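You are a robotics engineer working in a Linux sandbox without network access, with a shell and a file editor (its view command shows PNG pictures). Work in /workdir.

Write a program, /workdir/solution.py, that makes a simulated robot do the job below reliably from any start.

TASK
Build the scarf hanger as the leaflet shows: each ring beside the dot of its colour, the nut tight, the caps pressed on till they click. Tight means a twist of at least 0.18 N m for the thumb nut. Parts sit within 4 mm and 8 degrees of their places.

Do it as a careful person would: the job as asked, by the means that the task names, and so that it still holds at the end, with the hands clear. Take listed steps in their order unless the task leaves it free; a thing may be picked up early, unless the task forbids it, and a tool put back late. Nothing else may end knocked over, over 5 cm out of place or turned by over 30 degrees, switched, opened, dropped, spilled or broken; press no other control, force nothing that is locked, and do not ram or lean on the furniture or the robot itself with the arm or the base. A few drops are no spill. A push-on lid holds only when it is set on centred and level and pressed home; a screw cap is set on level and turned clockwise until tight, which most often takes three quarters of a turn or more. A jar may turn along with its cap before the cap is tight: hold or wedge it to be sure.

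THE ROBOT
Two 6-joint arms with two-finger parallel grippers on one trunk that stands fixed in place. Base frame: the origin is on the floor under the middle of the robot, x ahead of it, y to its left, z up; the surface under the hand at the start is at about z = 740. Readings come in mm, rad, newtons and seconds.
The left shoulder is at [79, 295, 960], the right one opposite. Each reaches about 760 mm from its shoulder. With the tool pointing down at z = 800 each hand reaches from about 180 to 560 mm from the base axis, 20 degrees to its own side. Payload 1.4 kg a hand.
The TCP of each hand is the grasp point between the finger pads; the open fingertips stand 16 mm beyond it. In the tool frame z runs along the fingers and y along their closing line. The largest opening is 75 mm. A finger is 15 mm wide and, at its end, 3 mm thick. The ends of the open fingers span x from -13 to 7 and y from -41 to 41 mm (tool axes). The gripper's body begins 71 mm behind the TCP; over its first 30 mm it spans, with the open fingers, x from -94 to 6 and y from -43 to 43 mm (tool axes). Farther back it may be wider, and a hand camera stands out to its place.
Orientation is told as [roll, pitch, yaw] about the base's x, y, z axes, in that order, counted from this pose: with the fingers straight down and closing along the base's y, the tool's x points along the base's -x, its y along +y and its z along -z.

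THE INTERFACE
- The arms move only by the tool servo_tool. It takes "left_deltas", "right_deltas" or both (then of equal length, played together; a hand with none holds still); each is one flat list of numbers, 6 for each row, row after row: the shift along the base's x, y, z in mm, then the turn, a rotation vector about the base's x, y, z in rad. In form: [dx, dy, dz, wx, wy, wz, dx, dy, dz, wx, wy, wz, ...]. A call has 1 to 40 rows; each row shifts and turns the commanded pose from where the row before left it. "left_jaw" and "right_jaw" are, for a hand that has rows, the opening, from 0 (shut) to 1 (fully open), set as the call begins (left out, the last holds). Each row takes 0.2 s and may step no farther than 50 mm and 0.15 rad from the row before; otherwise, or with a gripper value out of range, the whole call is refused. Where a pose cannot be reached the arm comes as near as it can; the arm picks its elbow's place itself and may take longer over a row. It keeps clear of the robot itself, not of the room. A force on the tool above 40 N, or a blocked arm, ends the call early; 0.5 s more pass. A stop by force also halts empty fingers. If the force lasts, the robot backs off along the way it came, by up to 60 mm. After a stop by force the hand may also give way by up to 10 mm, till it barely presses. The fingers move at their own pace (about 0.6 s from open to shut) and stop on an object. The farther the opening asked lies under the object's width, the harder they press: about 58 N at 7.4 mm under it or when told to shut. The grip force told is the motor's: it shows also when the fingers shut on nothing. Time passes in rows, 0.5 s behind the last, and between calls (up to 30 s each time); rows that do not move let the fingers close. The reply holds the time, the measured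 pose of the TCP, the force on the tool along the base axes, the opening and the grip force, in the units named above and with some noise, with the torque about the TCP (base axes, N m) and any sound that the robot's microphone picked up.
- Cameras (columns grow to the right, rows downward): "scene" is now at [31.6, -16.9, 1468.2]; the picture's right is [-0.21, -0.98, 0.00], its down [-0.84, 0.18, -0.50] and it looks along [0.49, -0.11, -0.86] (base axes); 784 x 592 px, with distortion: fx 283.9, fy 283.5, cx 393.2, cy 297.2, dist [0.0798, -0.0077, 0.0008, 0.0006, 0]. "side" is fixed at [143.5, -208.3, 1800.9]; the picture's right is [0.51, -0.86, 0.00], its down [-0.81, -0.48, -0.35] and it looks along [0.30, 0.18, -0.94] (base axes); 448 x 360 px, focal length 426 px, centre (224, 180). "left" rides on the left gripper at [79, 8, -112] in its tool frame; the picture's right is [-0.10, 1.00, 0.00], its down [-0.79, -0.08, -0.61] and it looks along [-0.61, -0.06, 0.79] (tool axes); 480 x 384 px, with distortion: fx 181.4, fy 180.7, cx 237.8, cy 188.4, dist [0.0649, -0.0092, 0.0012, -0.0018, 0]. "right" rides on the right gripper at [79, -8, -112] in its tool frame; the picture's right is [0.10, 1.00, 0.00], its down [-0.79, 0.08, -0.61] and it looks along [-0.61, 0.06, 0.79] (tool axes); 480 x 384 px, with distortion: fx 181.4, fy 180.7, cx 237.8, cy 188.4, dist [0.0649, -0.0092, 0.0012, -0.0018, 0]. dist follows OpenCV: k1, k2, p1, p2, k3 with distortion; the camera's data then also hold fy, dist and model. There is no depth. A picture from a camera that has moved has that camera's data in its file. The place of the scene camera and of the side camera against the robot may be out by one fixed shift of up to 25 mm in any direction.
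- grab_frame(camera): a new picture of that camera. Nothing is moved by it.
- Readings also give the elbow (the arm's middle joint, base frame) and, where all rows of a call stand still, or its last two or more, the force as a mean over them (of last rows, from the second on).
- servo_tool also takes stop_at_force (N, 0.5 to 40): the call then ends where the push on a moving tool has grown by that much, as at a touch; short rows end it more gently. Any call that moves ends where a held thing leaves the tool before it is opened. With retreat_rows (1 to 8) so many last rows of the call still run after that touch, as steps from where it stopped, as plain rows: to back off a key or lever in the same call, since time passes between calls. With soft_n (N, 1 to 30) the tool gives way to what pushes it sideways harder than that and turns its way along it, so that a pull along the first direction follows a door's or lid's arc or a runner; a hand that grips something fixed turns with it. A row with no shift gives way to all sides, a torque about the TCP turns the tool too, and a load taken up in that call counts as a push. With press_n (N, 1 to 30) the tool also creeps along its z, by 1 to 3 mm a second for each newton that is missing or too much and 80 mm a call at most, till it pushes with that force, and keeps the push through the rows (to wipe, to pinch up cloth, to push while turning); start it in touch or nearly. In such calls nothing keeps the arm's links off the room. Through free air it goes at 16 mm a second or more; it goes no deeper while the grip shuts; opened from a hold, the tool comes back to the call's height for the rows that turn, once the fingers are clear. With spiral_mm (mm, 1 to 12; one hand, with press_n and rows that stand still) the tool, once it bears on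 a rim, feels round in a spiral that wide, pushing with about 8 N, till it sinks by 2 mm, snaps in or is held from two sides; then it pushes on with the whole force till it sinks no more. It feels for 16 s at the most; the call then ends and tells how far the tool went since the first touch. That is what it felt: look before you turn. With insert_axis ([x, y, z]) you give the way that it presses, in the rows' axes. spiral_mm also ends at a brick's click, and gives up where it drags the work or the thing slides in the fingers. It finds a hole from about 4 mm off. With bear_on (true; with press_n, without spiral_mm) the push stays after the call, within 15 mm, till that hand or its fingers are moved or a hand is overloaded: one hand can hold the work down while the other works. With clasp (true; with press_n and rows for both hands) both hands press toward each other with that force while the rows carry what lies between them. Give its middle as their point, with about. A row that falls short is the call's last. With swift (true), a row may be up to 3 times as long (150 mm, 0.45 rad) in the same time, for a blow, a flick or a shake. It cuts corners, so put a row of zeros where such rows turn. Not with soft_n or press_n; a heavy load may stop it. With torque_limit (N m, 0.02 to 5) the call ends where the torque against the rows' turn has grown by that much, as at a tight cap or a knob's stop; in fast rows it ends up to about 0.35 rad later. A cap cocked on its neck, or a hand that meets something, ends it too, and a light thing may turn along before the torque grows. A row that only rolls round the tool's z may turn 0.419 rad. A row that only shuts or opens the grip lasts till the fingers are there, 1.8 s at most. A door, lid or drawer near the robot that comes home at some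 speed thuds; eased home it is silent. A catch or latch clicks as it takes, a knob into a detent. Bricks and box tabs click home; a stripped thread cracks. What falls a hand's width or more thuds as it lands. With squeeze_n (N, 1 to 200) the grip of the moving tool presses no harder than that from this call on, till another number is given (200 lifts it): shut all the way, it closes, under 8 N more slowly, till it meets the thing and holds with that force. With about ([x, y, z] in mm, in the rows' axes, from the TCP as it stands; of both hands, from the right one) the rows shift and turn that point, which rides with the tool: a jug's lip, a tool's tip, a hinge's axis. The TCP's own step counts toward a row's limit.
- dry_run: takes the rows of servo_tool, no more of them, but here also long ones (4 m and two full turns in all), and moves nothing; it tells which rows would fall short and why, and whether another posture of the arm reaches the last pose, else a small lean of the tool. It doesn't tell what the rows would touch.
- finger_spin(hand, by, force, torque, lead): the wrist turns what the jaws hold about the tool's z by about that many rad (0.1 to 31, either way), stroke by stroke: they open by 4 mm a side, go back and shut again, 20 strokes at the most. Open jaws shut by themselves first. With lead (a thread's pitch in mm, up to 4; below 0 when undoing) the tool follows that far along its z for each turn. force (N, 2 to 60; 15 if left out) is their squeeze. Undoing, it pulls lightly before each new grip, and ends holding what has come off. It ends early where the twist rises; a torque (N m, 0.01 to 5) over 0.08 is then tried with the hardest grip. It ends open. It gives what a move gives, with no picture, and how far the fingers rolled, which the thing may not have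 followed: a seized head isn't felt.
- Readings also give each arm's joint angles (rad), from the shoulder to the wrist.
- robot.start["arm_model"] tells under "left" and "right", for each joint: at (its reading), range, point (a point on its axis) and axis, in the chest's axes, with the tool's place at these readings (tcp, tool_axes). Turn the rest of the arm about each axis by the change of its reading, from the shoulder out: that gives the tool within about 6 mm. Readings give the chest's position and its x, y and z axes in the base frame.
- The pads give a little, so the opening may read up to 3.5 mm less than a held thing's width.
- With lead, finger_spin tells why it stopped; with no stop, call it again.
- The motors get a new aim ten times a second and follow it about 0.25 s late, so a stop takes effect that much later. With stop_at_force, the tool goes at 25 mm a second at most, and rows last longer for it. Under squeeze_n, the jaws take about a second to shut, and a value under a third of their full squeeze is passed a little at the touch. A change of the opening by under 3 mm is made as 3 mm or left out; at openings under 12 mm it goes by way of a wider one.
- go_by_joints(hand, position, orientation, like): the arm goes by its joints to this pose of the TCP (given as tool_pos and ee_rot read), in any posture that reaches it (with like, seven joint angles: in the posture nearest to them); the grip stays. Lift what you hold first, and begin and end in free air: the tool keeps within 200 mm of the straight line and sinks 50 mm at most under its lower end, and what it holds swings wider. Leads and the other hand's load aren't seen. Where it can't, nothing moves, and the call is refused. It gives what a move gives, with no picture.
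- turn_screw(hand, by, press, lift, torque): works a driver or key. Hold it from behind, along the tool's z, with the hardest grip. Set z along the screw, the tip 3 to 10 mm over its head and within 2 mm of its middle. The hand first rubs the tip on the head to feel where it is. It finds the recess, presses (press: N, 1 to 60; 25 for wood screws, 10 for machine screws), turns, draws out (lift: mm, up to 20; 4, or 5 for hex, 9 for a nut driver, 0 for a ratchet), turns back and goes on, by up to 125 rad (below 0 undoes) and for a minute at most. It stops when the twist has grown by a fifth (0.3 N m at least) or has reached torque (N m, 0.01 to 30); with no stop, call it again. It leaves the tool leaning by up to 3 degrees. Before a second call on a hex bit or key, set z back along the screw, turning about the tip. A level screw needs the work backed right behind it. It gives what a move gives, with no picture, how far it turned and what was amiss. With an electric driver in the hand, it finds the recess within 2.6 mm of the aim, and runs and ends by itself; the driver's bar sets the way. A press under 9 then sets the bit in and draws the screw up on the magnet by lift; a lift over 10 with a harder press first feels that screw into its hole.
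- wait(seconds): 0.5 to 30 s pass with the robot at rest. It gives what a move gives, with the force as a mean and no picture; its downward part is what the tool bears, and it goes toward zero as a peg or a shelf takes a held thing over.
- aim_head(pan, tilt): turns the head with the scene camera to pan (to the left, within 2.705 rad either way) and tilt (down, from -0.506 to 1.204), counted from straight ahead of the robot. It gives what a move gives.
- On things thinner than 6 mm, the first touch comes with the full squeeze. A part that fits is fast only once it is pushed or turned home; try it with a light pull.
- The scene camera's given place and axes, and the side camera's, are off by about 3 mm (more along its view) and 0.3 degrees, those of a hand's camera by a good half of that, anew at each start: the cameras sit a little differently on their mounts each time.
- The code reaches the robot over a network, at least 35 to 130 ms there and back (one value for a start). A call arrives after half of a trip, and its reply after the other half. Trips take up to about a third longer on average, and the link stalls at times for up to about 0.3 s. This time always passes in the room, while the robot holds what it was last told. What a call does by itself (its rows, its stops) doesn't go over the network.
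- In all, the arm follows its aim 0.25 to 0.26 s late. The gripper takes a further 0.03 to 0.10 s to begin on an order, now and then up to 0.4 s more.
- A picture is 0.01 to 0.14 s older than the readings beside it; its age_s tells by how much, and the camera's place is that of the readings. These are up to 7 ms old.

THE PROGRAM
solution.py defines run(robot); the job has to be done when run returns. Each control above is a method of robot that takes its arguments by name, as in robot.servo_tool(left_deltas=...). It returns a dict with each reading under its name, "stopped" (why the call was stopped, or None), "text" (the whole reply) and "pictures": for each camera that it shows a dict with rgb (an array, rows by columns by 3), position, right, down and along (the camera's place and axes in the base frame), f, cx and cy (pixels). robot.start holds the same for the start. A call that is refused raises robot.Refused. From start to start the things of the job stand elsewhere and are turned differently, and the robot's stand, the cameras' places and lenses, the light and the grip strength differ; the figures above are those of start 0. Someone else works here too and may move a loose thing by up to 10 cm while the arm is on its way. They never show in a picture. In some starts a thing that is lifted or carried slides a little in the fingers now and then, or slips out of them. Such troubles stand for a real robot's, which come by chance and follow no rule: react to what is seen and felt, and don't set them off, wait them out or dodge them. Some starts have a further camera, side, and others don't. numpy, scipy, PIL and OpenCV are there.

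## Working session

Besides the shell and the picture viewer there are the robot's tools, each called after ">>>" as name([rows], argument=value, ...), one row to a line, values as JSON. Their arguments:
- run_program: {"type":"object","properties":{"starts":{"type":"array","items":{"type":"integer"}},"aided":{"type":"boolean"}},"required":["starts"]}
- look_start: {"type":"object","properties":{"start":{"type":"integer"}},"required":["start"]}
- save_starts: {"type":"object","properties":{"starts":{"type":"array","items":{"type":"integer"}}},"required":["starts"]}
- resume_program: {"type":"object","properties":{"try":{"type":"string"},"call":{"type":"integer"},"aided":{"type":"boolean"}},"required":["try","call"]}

Start 0 reads:
time: 0.0
left_tool_pos: [326.7, 222.8, 955.8]
left_ee_rot: [0.002, -0.003, 0.002]
left_ft_force: [0.5, -0.1, 0.1]
left_torque: [0.04, 0.0, -0.01]
left_grip_width: 75.0
left_grip_force: 0.1
left_joint angles: [0.244, 0.185, 0.0, 1.719, 1.234, 1.573, 0.246]
left_elbow: [126.0, 282.9, 1219.9]
right_tool_pos: [281.7, -433.9, 1015.4]
right_ee_rot: [-0.01, -0.002, -0.003]
right_ft_force: [-0.1, 0.8, 0.1]
right_torque: [0.0, -0.04, -0.03]
right_grip_width: 75.0
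right_grip_force: 0.1
right_joint angles: [-0.463, 0.098, 0.0, 1.581, 1.456, 1.58, -0.459]
right_elbow: [100.9, -321.0, 1222.9]
chest position: [-0.1, -0.0, 960.0]
chest axes: [[1.0, 0.0, 0.0], [0.0, 1.0, 0.0], [0.0, 0.0, 1.0]]
head pan, tilt: [-0.215, 1.044]
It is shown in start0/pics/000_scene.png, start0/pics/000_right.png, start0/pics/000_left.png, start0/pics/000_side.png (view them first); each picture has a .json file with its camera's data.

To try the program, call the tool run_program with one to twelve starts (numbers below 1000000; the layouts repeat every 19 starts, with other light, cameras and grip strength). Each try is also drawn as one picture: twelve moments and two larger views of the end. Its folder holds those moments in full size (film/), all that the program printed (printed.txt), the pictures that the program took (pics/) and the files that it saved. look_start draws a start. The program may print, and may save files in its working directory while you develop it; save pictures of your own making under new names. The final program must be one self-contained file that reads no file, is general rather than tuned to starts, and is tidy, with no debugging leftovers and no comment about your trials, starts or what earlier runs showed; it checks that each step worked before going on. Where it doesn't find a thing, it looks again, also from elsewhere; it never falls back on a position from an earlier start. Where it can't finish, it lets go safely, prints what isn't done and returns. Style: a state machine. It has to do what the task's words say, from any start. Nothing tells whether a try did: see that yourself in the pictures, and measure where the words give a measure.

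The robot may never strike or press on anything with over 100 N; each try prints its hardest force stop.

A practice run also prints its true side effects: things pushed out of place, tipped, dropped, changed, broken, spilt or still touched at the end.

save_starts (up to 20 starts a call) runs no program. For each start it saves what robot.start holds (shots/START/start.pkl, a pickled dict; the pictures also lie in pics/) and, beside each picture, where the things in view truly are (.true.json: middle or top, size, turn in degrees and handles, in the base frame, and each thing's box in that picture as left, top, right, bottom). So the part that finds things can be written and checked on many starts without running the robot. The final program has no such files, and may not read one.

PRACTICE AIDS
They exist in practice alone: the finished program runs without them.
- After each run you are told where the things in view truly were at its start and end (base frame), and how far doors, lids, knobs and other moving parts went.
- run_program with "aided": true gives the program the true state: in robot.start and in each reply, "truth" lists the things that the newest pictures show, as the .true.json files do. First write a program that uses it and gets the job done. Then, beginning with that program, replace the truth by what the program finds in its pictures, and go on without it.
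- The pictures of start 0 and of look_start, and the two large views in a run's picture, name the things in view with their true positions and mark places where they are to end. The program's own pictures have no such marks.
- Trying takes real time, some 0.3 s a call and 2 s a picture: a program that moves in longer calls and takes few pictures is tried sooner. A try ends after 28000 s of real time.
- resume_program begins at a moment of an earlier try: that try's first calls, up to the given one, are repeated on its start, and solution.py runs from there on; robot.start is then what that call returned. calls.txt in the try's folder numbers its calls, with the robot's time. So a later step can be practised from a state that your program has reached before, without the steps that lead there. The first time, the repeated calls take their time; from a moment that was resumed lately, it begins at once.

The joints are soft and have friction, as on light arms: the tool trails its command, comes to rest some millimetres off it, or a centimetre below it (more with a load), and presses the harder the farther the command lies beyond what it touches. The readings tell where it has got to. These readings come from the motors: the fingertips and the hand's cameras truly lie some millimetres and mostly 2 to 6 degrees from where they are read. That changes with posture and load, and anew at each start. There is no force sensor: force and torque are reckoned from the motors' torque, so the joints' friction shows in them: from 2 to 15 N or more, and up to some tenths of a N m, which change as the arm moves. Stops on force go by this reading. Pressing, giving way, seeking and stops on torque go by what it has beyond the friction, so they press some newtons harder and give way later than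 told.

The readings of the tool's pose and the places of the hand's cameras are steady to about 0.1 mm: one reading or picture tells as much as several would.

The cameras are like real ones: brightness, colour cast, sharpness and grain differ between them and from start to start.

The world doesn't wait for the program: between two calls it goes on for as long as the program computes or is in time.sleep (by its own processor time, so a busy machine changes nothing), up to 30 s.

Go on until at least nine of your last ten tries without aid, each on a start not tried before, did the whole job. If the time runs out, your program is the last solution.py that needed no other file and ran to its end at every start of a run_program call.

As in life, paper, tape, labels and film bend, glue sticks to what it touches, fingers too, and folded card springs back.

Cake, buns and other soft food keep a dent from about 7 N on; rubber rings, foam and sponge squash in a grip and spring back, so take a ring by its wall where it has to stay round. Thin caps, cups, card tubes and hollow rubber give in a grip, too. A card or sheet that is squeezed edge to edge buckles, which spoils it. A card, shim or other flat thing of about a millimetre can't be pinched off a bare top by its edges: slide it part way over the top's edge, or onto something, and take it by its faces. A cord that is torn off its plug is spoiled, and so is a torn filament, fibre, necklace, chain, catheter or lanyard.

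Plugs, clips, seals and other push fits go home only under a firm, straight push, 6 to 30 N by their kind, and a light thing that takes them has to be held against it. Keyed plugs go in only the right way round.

```bash
cd /workdir; ls -laR . | head -50; nproc; free -g; python3 -c "import cv2, scipy, numpy; print(cv2.__version__, scipy.__version__, numpy.__version__)"
```

```text
.:
total 16
drwxr-xr-x  4 agent agent 4096 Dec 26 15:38 .
drwxr-xr-x 22 root  root  4096 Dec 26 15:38 ..
drwxr-xr-x  2 agent agent 4096 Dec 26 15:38 pics
drwxr-xr-x  3 agent agent 4096 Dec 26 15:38 start0

./pics:
total 8
drwxr-xr-x 2 agent agent 4096 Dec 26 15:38 .
drwxr-xr-x 4 agent agent 4096 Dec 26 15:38 ..

./start0:
total 12
drwxr-xr-x 3 agent agent 4096 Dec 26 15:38 .
drwxr-xr-x 4 agent agent 4096 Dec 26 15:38 ..
drwxr-xr-x 2 agent agent 4096 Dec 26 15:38 pics

./start0/pics:
total 1380
drwxr-xr-x 2 agent agent   4096 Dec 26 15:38 .
drwxr-xr-x 3 agent agent   4096 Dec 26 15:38 ..
-rw-r--r-- 1 agent agent    276 Jan  1  1970 000_left.json
-rw-r--r-- 1 agent agent 289520 Jan  1  1970 000_left.png
-rw-r--r-- 1 agent agent    275 Jan  1  1970 000_right.json
-rw-r--r-- 1 agent agent 233113 Jan  1  1970 000_right.png
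-rw-r--r-- 1 agent agent    274 Jan  1  1970 000_scene.json
-rw-r--r-- 1 agent agent 584364 Jan  1  1970 000_scene.png
-rw-r--r-- 1 agent agent    197 Jan  1  1970 000_side.json
-rw-r--r-- 1 agent agent 277263 Jan  1  1970 000_side.png
2
               total        used        free      shared  buff/cache   available
Mem:               3           0           3           0           0           3
Swap:              0           0           0
4.12.0 1.16.1 2.3.5
```

View /workdir/start0/pics/000_scene.png

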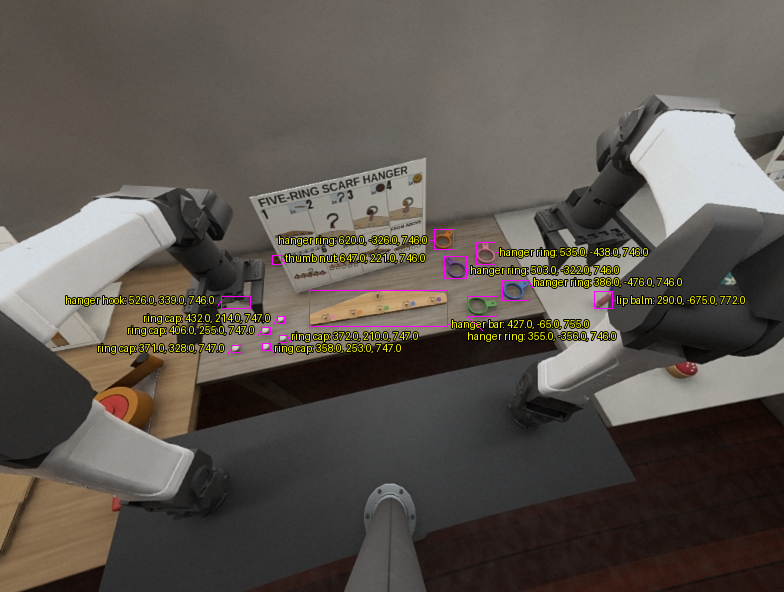

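View /workdir/start0/pics/000_right.png

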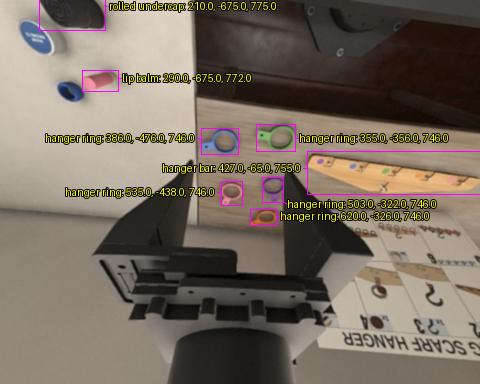

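View /workdir/start0/pics/000_left.png

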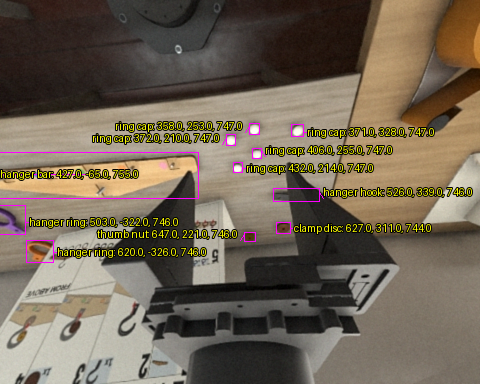

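View /workdir/start0/pics/000_side.png

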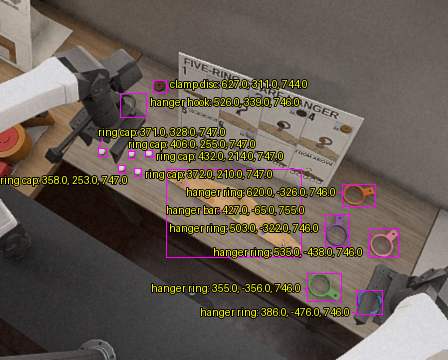

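>>> save_starts(starts=[0,1,2,3,4,5,6,7,8,9,10,11,12,13,14,15,16,17,18])

```text
shots/0: start.pkl, pics/000_scene.true.json, pics/000_right.true.json, pics/000_left.true.json, pics/000_side.true.json
shots/1: start.pkl, pics/000_scene.true.json, pics/000_right.true.json, pics/000_left.true.json, pics/000_side.true.json
shots/2: start.pkl, pics/000_scene.true.json, pics/000_right.true.json, pics/000_left.true.json, pics/000_side.true.json
shots/3: start.pkl, pics/000_scene.true.json, pics/000_right.true.json, pics/000_left.true.json, pics/000_side.true.json
shots/4: start.pkl, pics/000_scene.true.json, pics/000_right.true.json, pics/000_left.true.json, pics/000_side.true.json
shots/5: start.pkl, pics/000_scene.true.json, pics/000_right.true.json, pics/000_left.true.json, pics/000_side.true.json
shots/6: start.pkl, pics/000_scene.true.json, pics/000_right.true.json, pics/000_left.true.json, pics/000_side.true.json
shots/7: start.pkl, pics/000_scene.true.json, pics/000_right.true.json, pics/000_left.true.json, pics/000_side.true.json
shots/8: start.pkl, pics/000_scene.true.json, pics/000_right.true.json, pics/000_left.true.json, pics/000_side.true.json
shots/9: start.pkl, pics/000_scene.true.json, pics/000_right.true.json, pics/000_left.true.json, pics/000_side.true.json
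shots/10: start.pkl, pics/000_scene.true.json, pics/000_right.true.json, pics/000_left.true.json, pics/000_side.true.json
shots/11: start.pkl, pics/000_scene.true.json, pics/000_right.true.json, pics/000_left.true.json, pics/000_side.true.json
shots/12: start.pkl, pics/000_scene.true.json, pics/000_right.true.json, pics/000_left.true.json, pics/000_side.true.json
shots/13: start.pkl, pics/000_scene.true.json, pics/000_right.true.json, pics/000_left.true.json, pics/000_side.true.json
shots/14: start.pkl, pics/000_scene.true.json, pics/000_right.true.json, pics/000_left.true.json, pics/000_side.true.json
shots/15: start.pkl, pics/000_scene.true.json, pics/000_right.true.json, pics/000_left.true.json, pics/000_side.true.json
shots/16: start.pkl, pics/000_scene.true.json, pics/000_right.true.json, pics/000_left.true.json, pics/000_side.true.json
shots/17: start.pkl, pics/000_scene.true.json, pics/000_right.true.json, pics/000_left.true.json, pics/000_side.true.json
shots/18: start.pkl, pics/000_scene.true.json, pics/000_right.true.json, pics/000_left.true.json, pics/000_side.true.json
```

```bash
cd /workdir; cat start0/pics/*.json; ls -R shots | head -40
```

```text
{"position": [248.8, 229.3, 1067.6], "right": [0.0956, 0.9954, -0.0003], "down": [0.7848, -0.0752, 0.6151], "along": [0.6123, -0.059, -0.7885], "f": 181.4, "cx": 237.8, "cy": 188.4, "fy": 180.7, "dist": [0.0649, -0.0092, 0.0012, -0.0018, 0], "model": "radial", "age_s": 0.108}{"position": [202.6, -439.8, 1126.3], "right": [-0.0939, 0.9955, -0.0126], "down": [0.7859, 0.0819, 0.6129], "along": [0.6112, 0.0477, -0.79], "f": 181.4, "cx": 237.8, "cy": 188.4, "fy": 180.7, "dist": [0.0649, -0.0092, 0.0012, -0.0018, 0], "model": "radial", "age_s": 0.111}{"position": [31.6, -16.9, 1468.2], "right": [-0.2122, -0.9772, 0.0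], "down": [-0.8444, 0.1834, -0.5034], "along": [0.4919, -0.1068, -0.8641], "f": 283.9, "cx": 393.2, "cy": 297.2, "fy": 283.5, "dist": [0.0798, -0.0077, 0.0008, 0.0006, 0], "model": "radial", "age_s": 0.113}{"position": [143.5, -208.3, 1800.9], "right": [0.5101, -0.8601, 0.0], "down": [-0.8062, -0.4781, -0.3485], "along": [0.2997, 0.1778, -0.9373], "f": 425.7, "cx": 224.0, "cy": 180.0, "age_s": 0.111}shots:
0
1
10
11
12
13
14
15
16
17
18
2
3
4
5
6
7
8
9

shots/0:
pics
start.pkl

shots/0/pics:
000_left.json
000_left.png
000_left.true.json
000_right.json
000_right.png
000_right.true.json
000_scene.json
000_scene.png
000_scene.true.json
000_side.json
000_side.png
000_side.true.json

shots/1:
```

```bash
cd /workdir; cat shots/0/pics/000_scene.true.json; echo; cat shots/0/pics/000_left.true.json; python3 -c "
import pickle
d=pickle.load(open('shots/0/start.pkl','rb'))
for k,v in d.items():
    if k=='pictures':
        for c,p in v.items(): print(c,{a:(b if a!='rgb' else b.shape) for a,b in p.items()})
    else: print(k,':',v)
"
```

```text
{"time_s": 0.0, "things": [{"name": "hanger bar", "centre": [427.0, -65.0, 755.0], "size": [400.0, 75.0, 31.0], "yaw": -92.0, "tilt": 0, "foot_top_z": [740.0, 771.0], "box": [309, 290, 447, 326]}, {"name": "hanger ring", "centre": [535.0, -438.0, 746.0], "size": [58.0, 82.0, 11.0], "yaw": -109.0, "tilt": 0, "foot_top_z": [740.0, 751.0], "box": [476, 242, 495, 264]}, {"name": "hanger ring", "centre": [620.0, -326.0, 746.0], "size": [58.0, 82.0, 11.0], "yaw": -138.0, "tilt": 0, "foot_top_z": [740.0, 751.0], "box": [434, 229, 453, 249]}, {"name": "hanger ring", "centre": [355.0, -356.0, 746.0], "size": [58.0, 82.0, 11.0], "yaw": 175.0, "tilt": 0, "foot_top_z": [740.0, 751.0], "box": [467, 296, 497, 316]}, {"name": "hanger ring", "centre":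 [386.0, -476.0, 746.0], "size": [58.0, 82.0, 11.0], "yaw": -160.0, "tilt": 0, "foot_top_z": [740.0, 751.0], "box": [502, 280, 529, 300]}, {"name": "hanger ring", "centre": [503.0, -322.0, 746.0], "size": [58.0, 82.0, 11.0], "yaw": -73.0, "tilt": 0, "foot_top_z": [740.0, 751.0], "box": [444, 256, 466, 278]}, {"name": "hanger hook", "centre": [526.0, 339.0, 746.0], "size": [58.0, 108.0, 11.0], "yaw": -13.0, "tilt": 0, "foot_top_z": [740.0, 751.0], "box": [221, 296, 250, 308]}, {"name": "clamp disc", "centre": [627.0, 311.0, 744.0], "size": [36.0, 36.0, 9.0], "yaw": 93.0, "tilt": 0, "foot_top_z": [740.0, 749.0]}, {"name": "thumb nut", "centre": [647.0, 221.0, 746.0], "size": [28.0, 28.0, 13.0], "yaw": -97.0, "tilt": 0, "foot_top_z": [740.0, 753.0], "box": [272, 255, 281, 264]}, {"name": "ring cap", "centre": [432.0, 214.0, 747.0], "size": [17.0, 17.0, 14.0], "yaw": -59.0, "tilt": 0, "foot_top_z": [740.0, 753.0], "box": [277, 316, 284, 323]}, {"name": "ring cap", "centre": [372.0, 210.0, 747.0], "size": [17.0, 17.0, 14.0], "yaw": 65.0, "tilt": 0, "foot_top_z": [740.0, 753.0], "box": [279, 335, 287, 342]}, {"name": "ring cap", "centre": [358.0, 253.0, 747.0], "size": [17.0, 17.0, 14.0], "yaw": -59.0, "tilt": 0, "foot_top_z": [740.0, 753.0], "box": [262, 343, 270, 350]}, {"name": "ring cap", "centre": [406.0, 255.0, 747.0], "size": [17.0, 17.0, 14.0], "yaw": 57.0, "tilt": 0, "foot_top_z": [740.0, 753.0], "box": [261, 327, 270, 334]}, {"name": "ring cap", "centre": [371.0, 328.0, 747.0], "size": [17.0, 17.0, 14.0], "yaw": -154.0, "tilt": 0, "foot_top_z": [740.0, 753.0], "box": [231, 345, 241, 352]}, {"name": "lip balm", "centre": [290.0, -675.0, 772.0], "size": [18.0, 18.0, 64.0], "yaw": -90.0, "tilt": 0, "foot_top_z": [740.0, 804.0], "box": [594, 291, 612, 308]}, {"name": "rolled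 undercap", "centre": [210.0, -675.0, 775.0], "size": [35.0, 35.0, 70.0], "yaw": -90.0, "tilt": 0, "foot_top_z": [740.0, 810.0]}]}
{"time_s": 0.0, "things": [{"name": "hanger bar", "centre": [427.0, -65.0, 755.0], "size": [400.0, 75.0, 31.0], "yaw": -92.0, "tilt": 0, "foot_top_z": [740.0, 771.0], "box": [-17, 152, 198, 198]}, {"name": "hanger ring", "centre": [535.0, -438.0, 746.0], "size": [58.0, 82.0, 11.0], "yaw": -109.0, "tilt": 0, "foot_top_z": [740.0, 751.0]}, {"name": "hanger ring", "centre": [620.0, -326.0, 746.0], "size": [58.0, 82.0, 11.0], "yaw": -138.0, "tilt": 0, "foot_top_z": [740.0, 751.0], "box": [26, 240, 53, 262]}, {"name": "hanger ring", "centre": [355.0, -356.0, 746.0], "size": [58.0, 82.0, 11.0], "yaw": 175.0, "tilt": 0, "foot_top_z": [740.0, 751.0]}, {"name": "hanger ring", "centre": [386.0, -476.0, 746.0], "size": [58.0, 82.0, 11.0], "yaw": -160.0, "tilt": 0, "foot_top_z": [740.0, 751.0]}, {"name": "hanger ring", "centre": [503.0, -322.0, 746.0], "size": [58.0, 82.0, 11.0], "yaw": -73.0, "tilt": 0, "foot_top_z": [740.0, 751.0], "box": [-17, 205, 25, 234]}, {"name": "hanger hook", "centre": [526.0, 339.0, 746.0], "size": [58.0, 108.0, 11.0], "yaw": -13.0, "tilt": 0, "foot_top_z": [740.0, 751.0], "box": [273, 188, 319, 201]}, {"name": "clamp disc", "centre": [627.0, 311.0, 744.0], "size": [36.0, 36.0, 9.0], "yaw": 93.0, "tilt": 0, "foot_top_z": [740.0, 749.0], "box": [276, 222, 290, 233]}, {"name": "thumb nut", "centre": [647.0, 221.0, 746.0], "size": [28.0, 28.0, 13.0], "yaw": -97.0, "tilt": 0, "foot_top_z": [740.0, 753.0], "box": [244, 232, 255, 241]}, {"name": "ring cap", "centre": [432.0, 214.0, 747.0], "size": [17.0, 17.0, 14.0], "yaw": -59.0, "tilt": 0, "foot_top_z": [740.0, 753.0], "box": [233, 162, 242, 172]}, {"name": "ring cap", "centre": [372.0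, 210.0, 747.0], "size": [17.0, 17.0, 14.0], "yaw": 65.0, "tilt": 0, "foot_top_z": [740.0, 753.0], "box": [226, 134, 235, 145]}, {"name": "ring cap", "centre": [358.0, 253.0, 747.0], "size": [17.0, 17.0, 14.0], "yaw": -59.0, "tilt": 0, "foot_top_z": [740.0, 753.0], "box": [249, 123, 259, 134]}, {"name": "ring cap", "centre": [406.0, 255.0, 747.0], "size": [17.0, 17.0, 14.0], "yaw": 57.0, "tilt": 0, "foot_top_z": [740.0, 753.0], "box": [252, 148, 261, 158]}, {"name": "ring cap", "centre": [371.0, 328.0, 747.0], "size": [17.0, 17.0, 14.0], "yaw": -154.0, "tilt": 0, "foot_top_z": [740.0, 753.0], "box": [291, 124, 303, 136]}, {"name": "lip balm", "centre": [290.0, -675.0, 772.0], "size": [18.0, 18.0, 64.0], "yaw": -90.0, "tilt": 0, "foot_top_z": [740.0, 804.0]}, {"name": "rolled undercap", "centre": [210.0, -675.0, 775.0], "size": [35.0, 35.0, 70.0], "yaw": -90.0, "tilt": 0, "foot_top_z": [740.0, 810.0]}]}stopped : None
text : time: 0.0
left_tool_pos: [326.7, 222.8, 955.8]
left_ee_rot: [0.002, -0.003, 0.002]
left_ft_force: [0.5, -0.1, 0.1]
left_torque: [0.04, 0.0, -0.01]
left_grip_width: 75.0
left_grip_force: 0.1
left_joint angles: [0.244, 0.185, 0.0, 1.719, 1.234, 1.573, 0.246]
left_elbow: [126.0, 282.9, 1219.9]
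right_tool_pos: [281.7, -433.9, 1015.4]
right_ee_rot: [-0.01, -0.002, -0.003]
right_ft_force: [-0.1, 0.8, 0.1]
right_torque: [0.0, -0.04, -0.03]
right_grip_width: 75.0
right_grip_force: 0.1
right_joint angles: [-0.463, 0.098, 0.0, 1.581, 1.456, 1.58, -0.459]
right_elbow: [100.9, -321.0, 1222.9]
chest position: [-0.1, -0.0, 960.0]
chest axes: [[1.0, 0.0, 0.0], [0.0, 1.0, 0.0], [0.0, 0.0, 1.0]]
head pan, tilt: [-0.215, 1.044]
time : 0.0
left_tool_pos : [326.7, 222.8, 955.8]
left_ee_rot : [0.002, -0.003, 0.002]
left_ft_force : [0.5, -0.1, 0.1]
left_torque : [0.04, 0.0, -0.01]
left_grip_width : 75.0
left_grip_force : 0.1
left_joint angles : [0.244, 0.185, 0.0, 1.719, 1.234, 1.573, 0.246]
left_elbow : [126.0, 282.9, 1219.9]
right_tool_pos : [281.7, -433.9, 1015.4]
right_ee_rot : [-0.01, -0.002, -0.003]
right_ft_force : [-0.1, 0.8, 0.1]
right_torque : [0.0, -0.04, -0.03]
right_grip_width : 75.0
right_grip_force : 0.1
right_joint angles : [-0.463, 0.098, 0.0, 1.581, 1.456, 1.58, -0.459]
right_elbow : [100.9, -321.0, 1222.9]
chest position : [-0.1, -0.0, 960.0]
chest axes : [[1.0, 0.0, 0.0], [0.0, 1.0, 0.0], [0.0, 0.0, 1.0]]
head pan, tilt : [-0.215, 1.044]
scene {'position': array([  31.6,  -16.9, 1468.2]), 'right': array([-0.2122, -0.9772,  0.    ]), 'down': array([-0.8444,  0.1834, -0.5034]), 'along': array([ 0.4919, -0.1068, -0.8641]), 'f': 283.9, 'cx': 393.2, 'cy': 297.2, 'fy': 283.5, 'dist': array([ 0.0798, -0.0077,  0.0008,  0.0006,  0.    ]), 'model': 'radial', 'age_s': 0.113, 'rgb': (592, 784, 3)}
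right {'position': array([ 202.6, -439.8, 1126.3]), 'right': array([-0.0939,  0.9955, -0.0126]), 'down': array([0.7859, 0.0819, 0.6129]), 'along': array([ 0.6112,  0.0477, -0.79  ]), 'f': 181.4, 'cx': 237.8, 'cy': 188.4, 'fy': 180.7, 'dist': array([ 0.0649, -0.0092,  0.0012, -0.0018,  0.    ]), 'model': 'radial', 'age_s': 0.111, 'rgb': (384, 480, 3)}
left {'position': array([ 248.8,  229.3, 1067.6]), 'right': array([ 9.560e-02,  9.954e-01, -3.000e-04]), 'down': array([ 0.7848, -0.0752,  0.6151]), 'along': array([ 0.6123, -0.059 , -0.7885]), 'f': 181.4, 'cx': 237.8, 'cy': 188.4, 'fy': 180.7, 'dist': array([ 0.0649, -0.0092,  0.0012, -0.0018,  0.    ]), 'model': 'radial', 'age_s': 0.108, 'rgb': (384, 480, 3)}
side {'position': array([ 143.5, -208.3, 1800.9]), 'right': array([ 0.5101, -0.8601,  0.    ]), 'down': array([-0.8062, -0.4781, -0.3485]), 'along': array([ 0.2997,  0.1778, -0.9373]), 'f': 425.7, 'cx': 224.0, 'cy': 180.0, 'age_s': 0.111, 'rgb': (360, 448, 3)}
arm_model : {'left': {'at': [0.24435, 0.18448, 0.0, 1.7195, 1.23395, 1.57289, 0.24662], 'range': [[-2.58309, 3.01942], [-1.53589, 2.05949], [0.0, 0.0], [0.03491, 3.05433], [-1.53589, 1.53589], [0.03491, 3.10669], [-2.05949, 2.05949]], 'point': [[60.0, 300.0, -40.9], [79.4, 295.1, 0.0], [79.4, 295.1, 0.0], [126.4, 283.4, 259.5], [370.1, 222.6, 236.1], [408.7, 213.1, 162.2], [370.5, 222.7, 126.8]], 'axis': [[0.0, 0.0, -1.0], [0.242, 0.9703, 0.0], [0.0, 0.0, 0.0], [0.242, 0.9703, 0.0], [0.242, 0.9703, 0.0], [0.9703, -0.242, 0.0035], [-0.0039, -0.0012, 1.0]], 'slides': [False, False, False, False, False, False, False], 'tcp': [327.0, 222.7, -4.4], 'tool_axes': [[-1.0, -0.0021, -0.0039], [-0.0022, 1.0, 0.0012], [0.0039, 0.0012, -1.0]]}, 'right': {'at': [-0.46286, 0.09844, 0.0, 1.58057, 1.45595, 1.57917, -0.45972], 'range':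 [[-2.58309, 3.01942], [-1.53589, 2.05949], [0.0, 0.0], [0.03491, 3.05433], [-1.53589, 1.53589], [0.03491, 3.10669], [-2.05949, 2.05949]], 'point': [[60.0, -300.0, -40.9], [77.9, -308.9, 0.0], [77.9, -308.9, 0.0], [101.1, -320.5, 262.7], [324.9, -432.2, 295.9], [360.6, -450.0, 222.2], [325.4, -432.8, 186.6]], 'axis': [[0.0, 0.0, 1.0], [0.4465, 0.8948, 0.0], [0.0, 0.0, 0.0], [0.4465, 0.8948, 0.0], [0.4465, 0.8948, 0.0], [-0.8948, 0.4465, -0.0066], [0.0022, -0.0104, -0.9999]], 'slides': [False, False, False, False, False, False, False], 'tcp': [281.7, -434.0, 55.5], 'tool_axes': [[-1.0, 0.0032, -0.0022], [0.0032, 0.9999, -0.0104], [0.0022, -0.0104, -0.9999]]}}
```

View /workdir/shots/0/pics/000_scene.png

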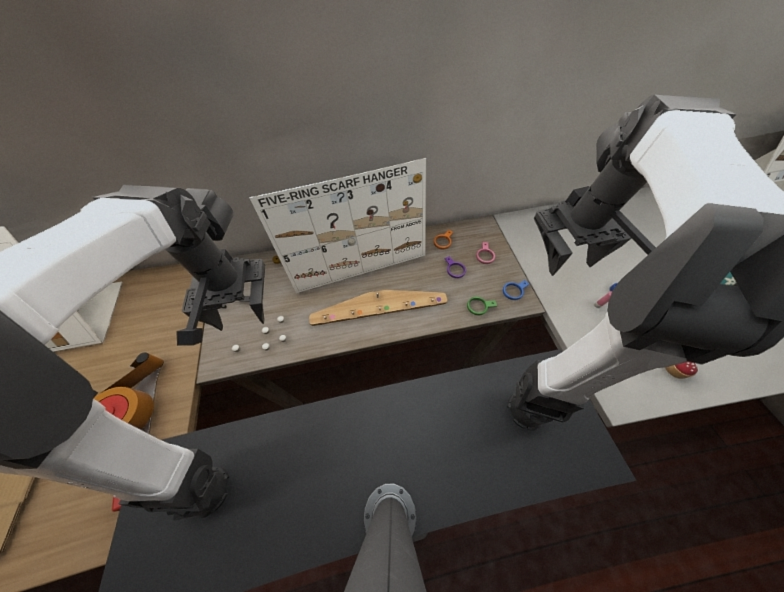

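```bash
cd /workdir; mkdir -p tmp; cat > montage.py <<'E'
import cv2, numpy as np
ims=[]
for s in range(19):
    im=cv2.imread(f'shots/{s}/pics/000_scene.png')
    c=cv2.resize(im[120:420,160:640],None,fx=1,fy=1)
    cv2.putText(c,str(s),(5,25),0,0.9,(0,255,255),2)
    ims.append(c)
ims.append(np.zeros_like(ims[0]))
cv2.imwrite('tmp/m1.png',np.vstack([np.hstack(ims[i*3:i*3+3]) for i in range(3)]))
ims.append(np.zeros_like(ims[0]))
cv2.imwrite('tmp/m2.png',np.vstack([np.hstack(ims[i*3:i*3+3]) for i in range(3,7)]))
E
python3 montage.py; python3 - <<'E'
import json,pickle,glob
for s in range(19):
    T={}
    for f in glob.glob(f'/workdir/shots/{s}/pics/*.true.json'):
        for t in json.load(open(f))['things']:
            T[(t['name'],tuple(t['centre']))]=t
    d=pickle.load(open(f'/workdir/shots/{s}/start.pkl','rb'))
    print('==',s,d['left_tool_pos'],d['right_tool_pos'],d['chest position'],d['head pan, tilt'],list(d['pictures']))
    by={}
    for (n,c),t in T.items(): by.setdefault(n,[]).append(t)
    for n,l in by.items():
        print('  ',n,l[0]['size'],' '.join(f"({t['centre'][0]:.0f},{t['centre'][1]:.0f},{t['centre'][2]:.0f}|{t['yaw']:.0f})" for t in l))
E
```

```text
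== 0 [326.7, 222.8, 955.8] [281.7, -433.9, 1015.4] [-0.1, -0.0, 960.0] [-0.215, 1.044] ['scene', 'right', 'left', 'side']
   hanger bar [400.0, 75.0, 31.0] (427,-65,755|-92)
   hanger ring [58.0, 82.0, 11.0] (535,-438,746|-109) (620,-326,746|-138) (355,-356,746|175) (386,-476,746|-160) (503,-322,746|-73)
   hanger hook [58.0, 108.0, 11.0] (526,339,746|-13)
   clamp disc [36.0, 36.0, 9.0] (627,311,744|93)
   thumb nut [28.0, 28.0, 13.0] (647,221,746|-97)
   ring cap [17.0, 17.0, 14.0] (432,214,747|-59) (372,210,747|65) (358,253,747|-59) (406,255,747|57) (371,328,747|-154)
   lip balm [18.0, 18.0, 64.0] (290,-675,772|-90)
   rolled undercap [35.0, 35.0, 70.0] (210,-675,775|-90)
== 1 [287.4, 271.4, 955.2] [308.2, -372.6, 953.4] [-0.0, 0.1, 960.1] [0.073, 1.107] ['scene', 'right', 'left', 'side']
   hanger bar [400.0, 75.0, 31.0] (433,63,755|-92)
   hanger ring [58.0, 82.0, 11.0] (450,-353,746|53) (554,-280,746|15) (296,-163,746|124) (341,-327,746|-93) (407,-196,746|-89)
   hanger hook [58.0, 108.0, 11.0] (403,412,746|76)
   clamp disc [36.0, 36.0, 9.0] (517,316,744|90)
   thumb nut [28.0, 28.0, 13.0] (469,318,746|89)
   ring cap [17.0, 17.0, 14.0] (341,257,747|46) (333,330,747|10) (306,220,747|82) (405,301,747|-99) (289,462,747|139)
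   lip balm [18.0, 18.0, 64.0] (240,-575,772|-90)
   scarf slide [32.0, 30.0, 20.0] (275,-650,750|-90)
== 2 [240.7, 313.3, 1020.5] [311.9, -358.3, 952.0] [0.1, -0.2, 960.0] [0.033, 1.073] ['scene', 'right', 'left', 'side']
   hanger bar [400.0, 75.0, 31.0] (352,105,755|91)
   hanger ring [58.0, 82.0, 11.0] (370,-418,746|-94) (564,-240,746|41) (320,-160,746|75) (333,-279,746|-59) (446,-250,746|-80)
   hanger hook [58.0, 108.0, 11.0] (458,406,746|-39)
   clamp disc [36.0, 36.0, 9.0] (593,389,744|30)
   thumb nut [28.0, 28.0, 13.0] (457,170,746|168)
   ring cap [17.0, 17.0, 14.0] (278,211,747|96) (456,280,747|51) (312,420,747|150) (310,358,747|-148) (361,411,747|-171)
   lip balm [18.0, 18.0, 64.0] (240,-575,772|-90)
   rolled undercap [35.0, 35.0, 70.0] (160,-575,775|-90)
== 3 [351.9, 179.7, 955.5] [286.6, -425.1, 978.7] [0.0, -0.1, 959.9] [-0.117, 1.004] ['scene', 'right', 'left', 'side']
   hanger bar [400.0, 75.0, 31.0] (497,-48,755|113)
   hanger ring [58.0, 82.0, 11.0] (586,-444,746|-151) (671,-344,746|-98) (443,-344,746|2) (459,-489,746|-123) (563,-303,746|-89)
   hanger hook [58.0, 108.0, 11.0] (494,357,746|6)
   clamp disc [36.0, 36.0, 9.0] (636,277,744|119)
   thumb nut [28.0, 28.0, 13.0] (582,246,746|92)
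   ring cap [17.0, 17.0, 14.0] (405,237,747|-98) (443,178,747|104) (461,252,747|-88) (388,299,747|87) (384,364,747|90)
   rolled undercap [35.0, 35.0, 70.0] (260,-675,775|-90)
   lip balm [18.0, 18.0, 64.0] (340,-675,772|-90)
== 4 [288.2, 268.6, 955.6] [299.4, -400.3, 951.5] [0.0, 0.2, 960.0] [-0.068, 0.967] ['scene', 'right', 'left', 'side']
   hanger bar [400.0, 75.0, 31.0] (300,2,755|-90)
   hanger ring [58.0, 82.0, 11.0] (409,-441,746|-98) (514,-327,746|-66) (307,-310,746|8) (241,-430,746|-9) (401,-306,746|173)
   hanger hook [58.0, 108.0, 11.0] (483,387,746|-67)
   clamp disc [36.0, 36.0, 9.0] (485,269,744|-32)
   thumb nut [28.0, 28.0, 13.0] (410,89,746|44)
   ring cap [17.0, 17.0, 14.0] (310,300,747|-158) (250,280,747|-122) (262,357,747|88) (370,230,747|-27) (349,353,747|45)
   rolled undercap [35.0, 35.0, 70.0] (110,-625,775|-90)
   leaflet [420.0, 115.0, 296.0] (528,2,888|-90)
== 5 [344.5, 193.7, 956.3] [272.9, -446.0, 956.2] [0.3, 0.0, 959.9] [-0.255, 1.047] ['scene', 'right', 'left', 'side']
   hanger bar [400.0, 75.0, 31.0] (451,-67,755|-71)
   hanger ring [58.0, 82.0, 11.0] (554,-478,746|-58) (665,-403,746|83) (446,-375,746|-99) (430,-487,746|-38) (547,-347,746|-173)
   hanger hook [58.0, 108.0, 11.0] (622,268,746|-180)
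   clamp disc [36.0, 36.0, 9.0] (626,167,744|-74)
   thumb nut [28.0, 28.0, 13.0] (533,181,746|134)
   ring cap [17.0, 17.0, 14.0] (395,178,747|74) (470,160,747|-130) (457,200,747|135) (474,312,747|-155) (414,233,747|-62)
   rolled undercap [35.0, 35.0, 70.0] (260,-725,775|-90)
   lip balm [18.0, 18.0, 64.0] (340,-725,772|-90)
== 6 [324.2, 526.4, 956.7] [303.3, -138.5, 995.5] [-0.1, 0.1, 959.9] [-0.066, 1.03] ['scene', 'right', 'left', 'side']
   hanger bar [400.0, 75.0, 31.0] (542,-105,755|-90)
   hanger ring [58.0, 82.0, 11.0] (622,-582,746|-96) (718,-441,746|103) (478,-392,746|-78) (572,-480,746|179) (594,-365,746|-107)
   hanger hook [58.0, 108.0, 11.0] (604,340,746|143)
   clamp disc [36.0, 36.0, 9.0] (445,234,744|39)
   thumb nut [28.0, 28.0, 13.0] (611,175,746|134)
   ring cap [17.0, 17.0, 14.0] (461,70,747|106) (622,78,747|49) (437,132,747|-70) (533,234,747|33) (505,325,747|-58)
   red tape gun [307.0, 125.0, 58.0] (324,484,769|10)Traceback (most recent call last):
  File "<stdin>", line 12, in <module>
KeyError: 'size'
```

View /workdir/tmp/m1.png

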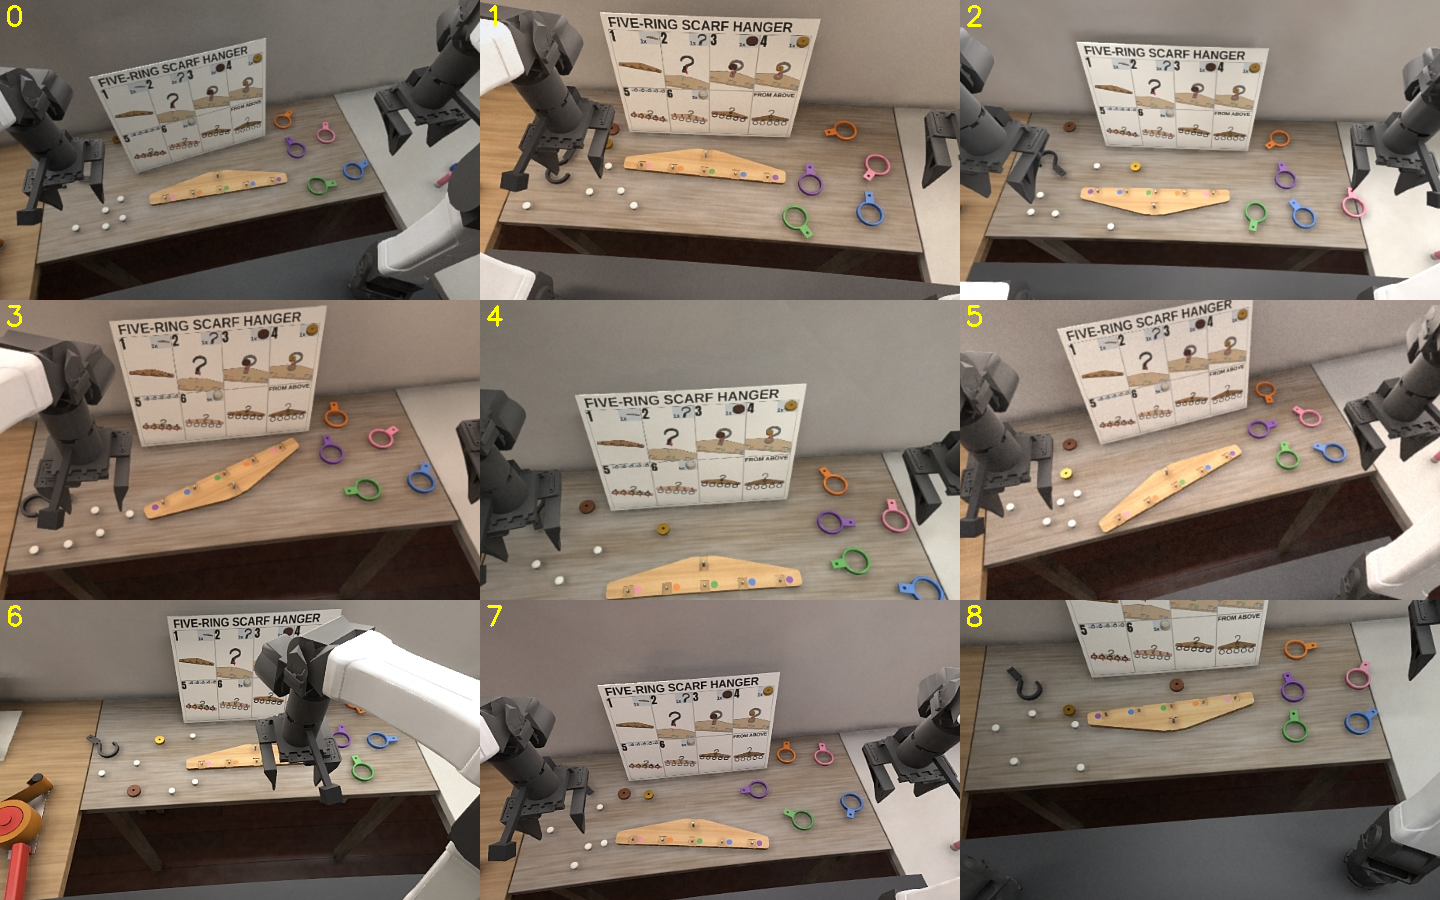

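View /workdir/tmp/m2.png

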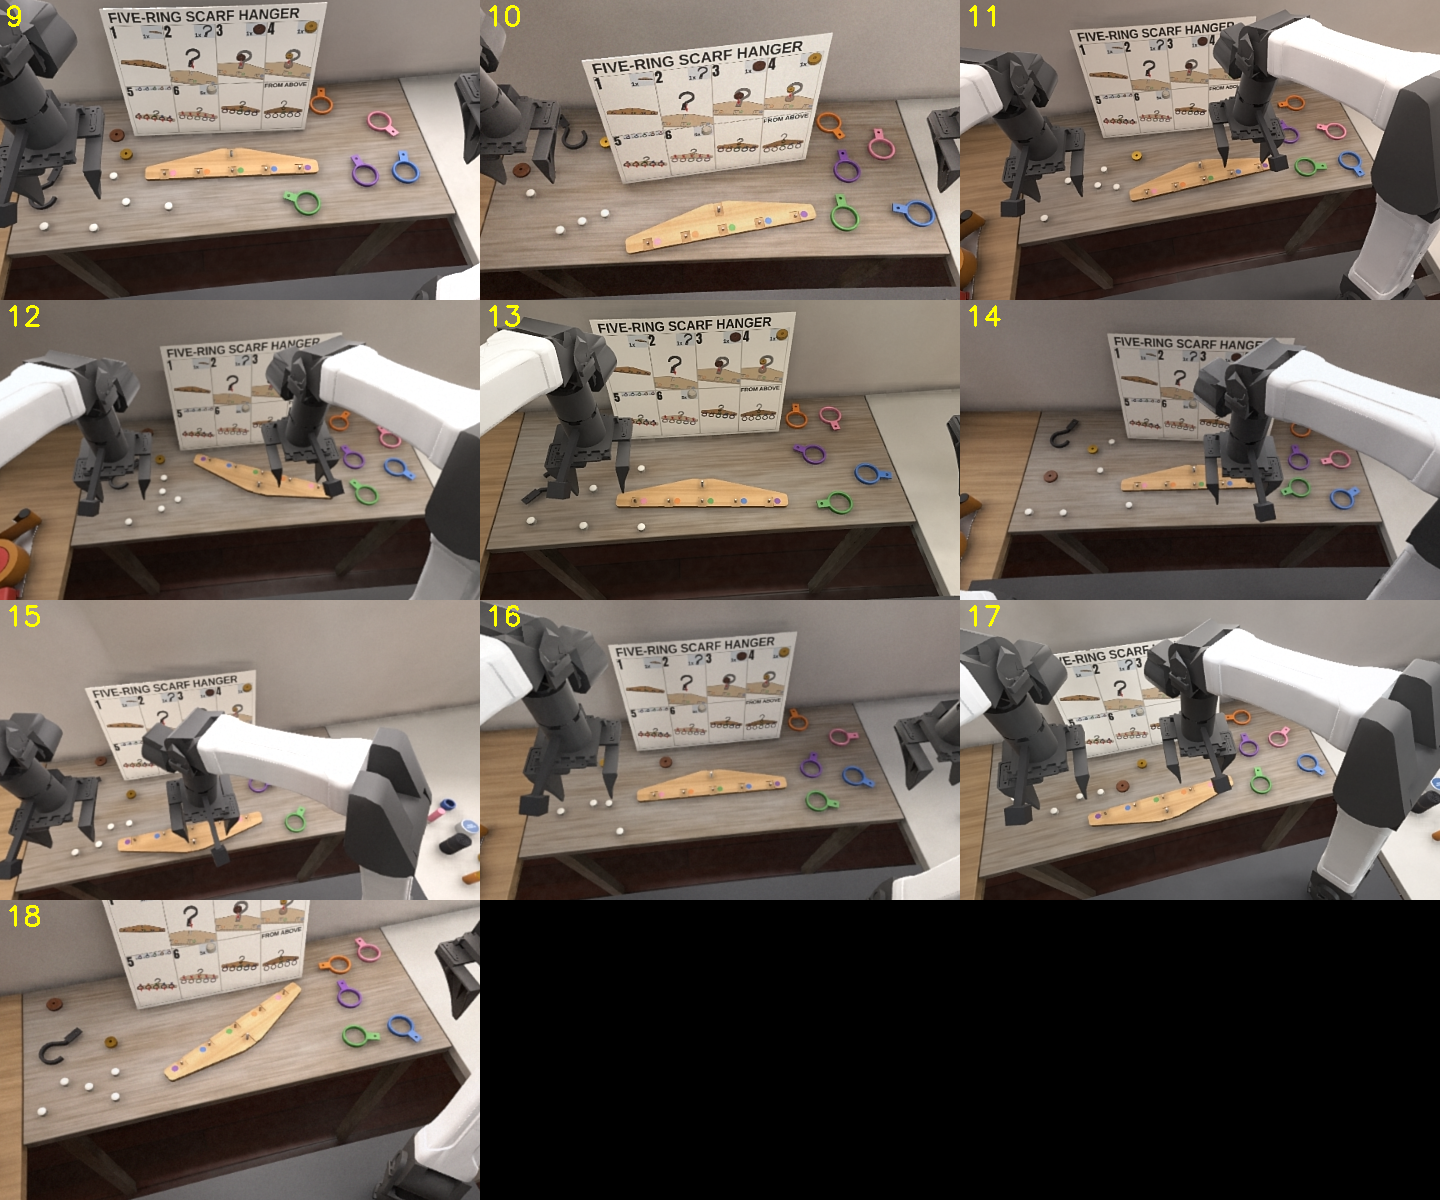

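```bash
cd /workdir; python3 - <<'E'
import json,pickle,glob
for s in range(6,19):
    T={}
    for f in glob.glob(f'/workdir/shots/{s}/pics/*.true.json'):
        for t in json.load(open(f))['things']:
            if 'centre' in t: T[(t['name'],tuple(t['centre']))]=t
    d=pickle.load(open(f'/workdir/shots/{s}/start.pkl','rb'))
    print('==',s,d['left_tool_pos'],d['right_tool_pos'],d['head pan, tilt'],list(d['pictures']), d['pictures']['scene']['position'], d['pictures']['scene']['f'], d['pictures']['left']['f'])
    by={}
    for (n,c),t in T.items(): by.setdefault(n,[]).append(t)
    for n,l in by.items():
        print('  ',n,' '.join(f"({t['centre'][0]:.0f},{t['centre'][1]:.0f}|{t.get('yaw',0):.0f})" for t in l))
E
```

```text
== 6 [324.2, 526.4, 956.7] [303.3, -138.5, 995.5] [-0.066, 1.03] ['scene', 'right', 'left', 'side'] [  34.5   -5.4 1469.3] 307.0 181.4
   hanger bar (542,-105|-90)
   hanger ring (622,-582|-96) (718,-441|103) (478,-392|-78) (572,-480|179) (594,-365|-107)
   hanger hook (604,340|143)
   clamp disc (445,234|39)
   thumb nut (611,175|134)
   ring cap (461,70|106) (622,78|49) (437,132|-70) (533,234|33) (505,325|-58)
   red tape gun (324,484|10)
   brown carton right wall (290,710|0)
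== 7 [291.5, 268.9, 956.5] [300.5, -396.4, 951.2] [-0.112, 0.998] ['scene', 'right', 'left', 'side'] [  36.8   -9.2 1471.8] 288.3 181.4
   hanger bar (344,26|-98)
   hanger ring (560,-399|-101) (581,-287|-105) (355,-264|-35) (376,-418|62) (456,-161|3)
   hanger hook (536,343|-49)
   clamp disc (487,216|-70)
   thumb nut (473,145|146)
   ring cap (337,296|154) (448,279|71) (293,323|62) (341,257|67) (396,399|-127)
   lip balm (240,-625|-90)
   scarf slide (275,-700|-90)
== 8 [266.8, 581.3, 957.3] [371.6, -455.4, 952.4] [-0.073, 1.201] ['scene', 'right', 'left', 'side'] [  18.8   -4.7 1456.8] 343.7 181.4
   hanger bar (449,6|94)
   hanger ring (525,-459|-126) (620,-332|-174) (398,-277|-94) (400,-434|-149) (507,-290|-80)
   hanger hook (570,365|129)
   clamp disc (539,-9|20)
   thumb nut (483,251|-88)
   ring cap (443,236|-10) (332,219|14) (359,366|-162) (480,336|-101) (447,415|-175)
   red tape gun (224,584|10)
   lip balm (290,-625|-90)
== 9 [276.3, 188.3, 1018.1] [281.4, -434.3, 1017.9] [-0.098, 1.061] ['scene', 'right', 'left', 'side'] [  31.6   -7.6 1466.9] 365.3 181.4
   hanger bar (471,-59|-93)
   hanger ring (545,-441|119) (634,-306|-101) (356,-204|-26) (420,-455|-99) (420,-357|-75)
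   hanger hook (446,355|72)
   clamp disc (577,214|-55)
   thumb nut (516,188|-161)
   ring cap (371,91|109) (391,183|80) (337,247|-8) (460,214|-113) (351,348|-15)
   lip balm (290,-675|-90)
   rolled undercap (210,-675|-90)
== 10 [332.7, 290.7, 956.0] [298.4, -404.6, 953.0] [-0.037, 1.073] ['scene', 'right', 'left', 'side'] [  30.7   -2.8 1465.8] 368.0 181.4
   hanger bar (334,-24|-81)
   hanger ring (511,-405|-94) (568,-303|113) (341,-286|-88) (338,-429|-15) (455,-314|-87)
   hanger hook (573,327|125)
   clamp disc (470,417|-49)
   thumb nut (536,237|165)
   ring cap (339,266|-72) (355,221|98) (321,308|-54) (409,384|-38) (466,353|-103)
   lip balm (240,-625|-90)
   perfume roller (80,-625|-90)
== 11 [343.3, 196.9, 955.6] [355.6, -169.3, 955.0] [-0.185, 1.042] ['scene', 'right', 'left', 'side'] [  32.3  -14.6 1468.3] 312.2 181.4
   hanger bar (462,-103|-86)
   hanger ring (536,-505|-29) (659,-427|3) (426,-400|169) (415,-514|99) (555,-378|-77)
   hanger hook (643,276|-179)
   clamp disc (570,315|54)
   thumb nut (548,66|-14)
   ring cap (473,177|88) (521,158|-148) (459,128|-175) (502,253|-118) (403,307|-164)
   leaflet (677,-57|-93)
   red tape gun (274,484|10)
== 12 [352.6, 179.7, 956.8] [357.8, -165.5, 956.1] [-0.091, 1.014] ['scene', 'right', 'left', 'side'] [  35.7   -7.5 1470.6] 308.4 181.4
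   hanger bar (482,-119|68)
   hanger ring (601,-517|-74) (679,-399|-134) (425,-388|-58) (485,-508|128) (540,-391|-70)
   hanger hook (545,251|50)
   clamp disc (689,201|-164)
   thumb nut (583,158|-151)
   ring cap (424,150|150) (476,149|-72) (447,108|113) (519,146|-108) (395,231|-33)
   leaflet (674,-108|-89)
   red tape gun (274,484|10)
== 13 [356.1, 172.9, 955.4] [279.3, -436.9, 1003.6] [-0.072, 1.014] ['scene', 'right', 'left', 'side'] [  35.9   -5.9 1470.7] 354.7 181.4
   hanger bar (452,-1|-94)
   hanger ring (660,-363|95) (676,-270|-98) (404,-306|3) (476,-417|168) (551,-280|-29)
   hanger hook (494,373|-133)
   clamp disc (632,248|172)
   thumb nut (537,192|-93)
   ring cap (372,140|131) (482,257|80) (386,268|62) (531,146|-133) (407,384|121)
   rolled undercap (260,-625|-90)
   lip balm (340,-625|-90)
== 14 [226.0, 498.0, 1011.8] [262.1, -73.6, 981.9] [-0.031, 1.058] ['scene', 'right', 'left', 'side'] [  32.1   -2.5 1467. ] 300.1 181.4
   hanger bar (440,-3|-90)
   hanger ring (484,-406|9) (609,-337|-119) (396,-277|19) (369,-402|-150) (497,-303|-86)
   hanger hook (603,378|63)
   clamp disc (455,393|-165)
   thumb nut (540,289|11)
   ring cap (359,172|24) (566,238|-81) (343,338|68) (468,260|81) (349,425|-90)
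   red tape gun (224,584|10)
   leaflet (625,-21|-94)
== 15 [304.3, 251.0, 956.5] [271.2, -21.1, 955.6] [-0.18, 0.981] ['scene', 'right', 'left', 'side'] [  37.5  -15.2 1473.4] 280.1 181.4
   hanger bar (352,31|92)
   hanger ring (470,-335|-84) (581,-372|-43) (355,-267|-131) (427,-429|-65) (490,-197|175)
   hanger hook (580,346|19)
   clamp disc (672,301|20)
   thumb nut (522,202|-70)
   ring cap (427,205|121) (380,282|-56) (426,254|137) (369,339|28) (472,311|-179)
   leaflet (639,15|-90)
   red tape gun (224,584|10)
== 16 [293.5, 161.0, 1027.4] [278.7, -436.9, 984.7] [-0.103, 1.042] ['scene', 'right', 'left', 'side'] [  33.2   -8.1 1468.4] 308.4 181.4
   hanger bar (450,-55|-90)
   hanger ring (563,-456|179) (643,-336|-84) (362,-335|161) (423,-451|138) (478,-339|-114)
   hanger hook (577,336|-122)
   clamp disc (530,69|-137)
   thumb nut (542,236|171)
   ring cap (415,217|134) (420,257|-3) (334,186|128) (481,221|120) (405,335|-7)
   lip balm (290,-675|-90)
   rolled undercap (210,-675|-90)
== 17 [304.7, 136.8, 1012.5] [310.9, -117.2, 983.0] [-0.241, 1.056] ['scene', 'right', 'left', 'side'] [  30.2  -18.7 1467.2] 293.1 181.4
   hanger bar (367,-37|94)
   hanger ring (513,-426|-145) (618,-324|-10) (381,-312|-98) (394,-472|118) (508,-319|-90)
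   hanger hook (573,296|-18)
   clamp disc (457,68|86)
   thumb nut (515,4|49)
   ring cap (452,183|102) (452,128|-35) (489,347|-100) (530,179|-80) (425,249|-175)
   leaflet (633,-38|-90)
== 18 [272.9, 447.7, 956.5] [309.6, -541.6, 957.7] [-0.246, 1.084] ['scene', 'right', 'left', 'side'] [  27.6  -18.5 1465.1] 373.6 181.4
   hanger bar (495,-172|116)
   hanger ring (672,-556|-78) (644,-458|-5) (423,-436|160) (416,-542|111) (547,-454|-86)
   hanger hook (565,233|37)
   clamp disc (690,244|6)
   thumb nut (546,125|20)
   ring cap (406,131|-138) (467,124|127) (468,231|-57) (444,182|25) (409,277|-42)
   red tape gun (274,434|10)
   brown carton right wall (240,660|0)
```

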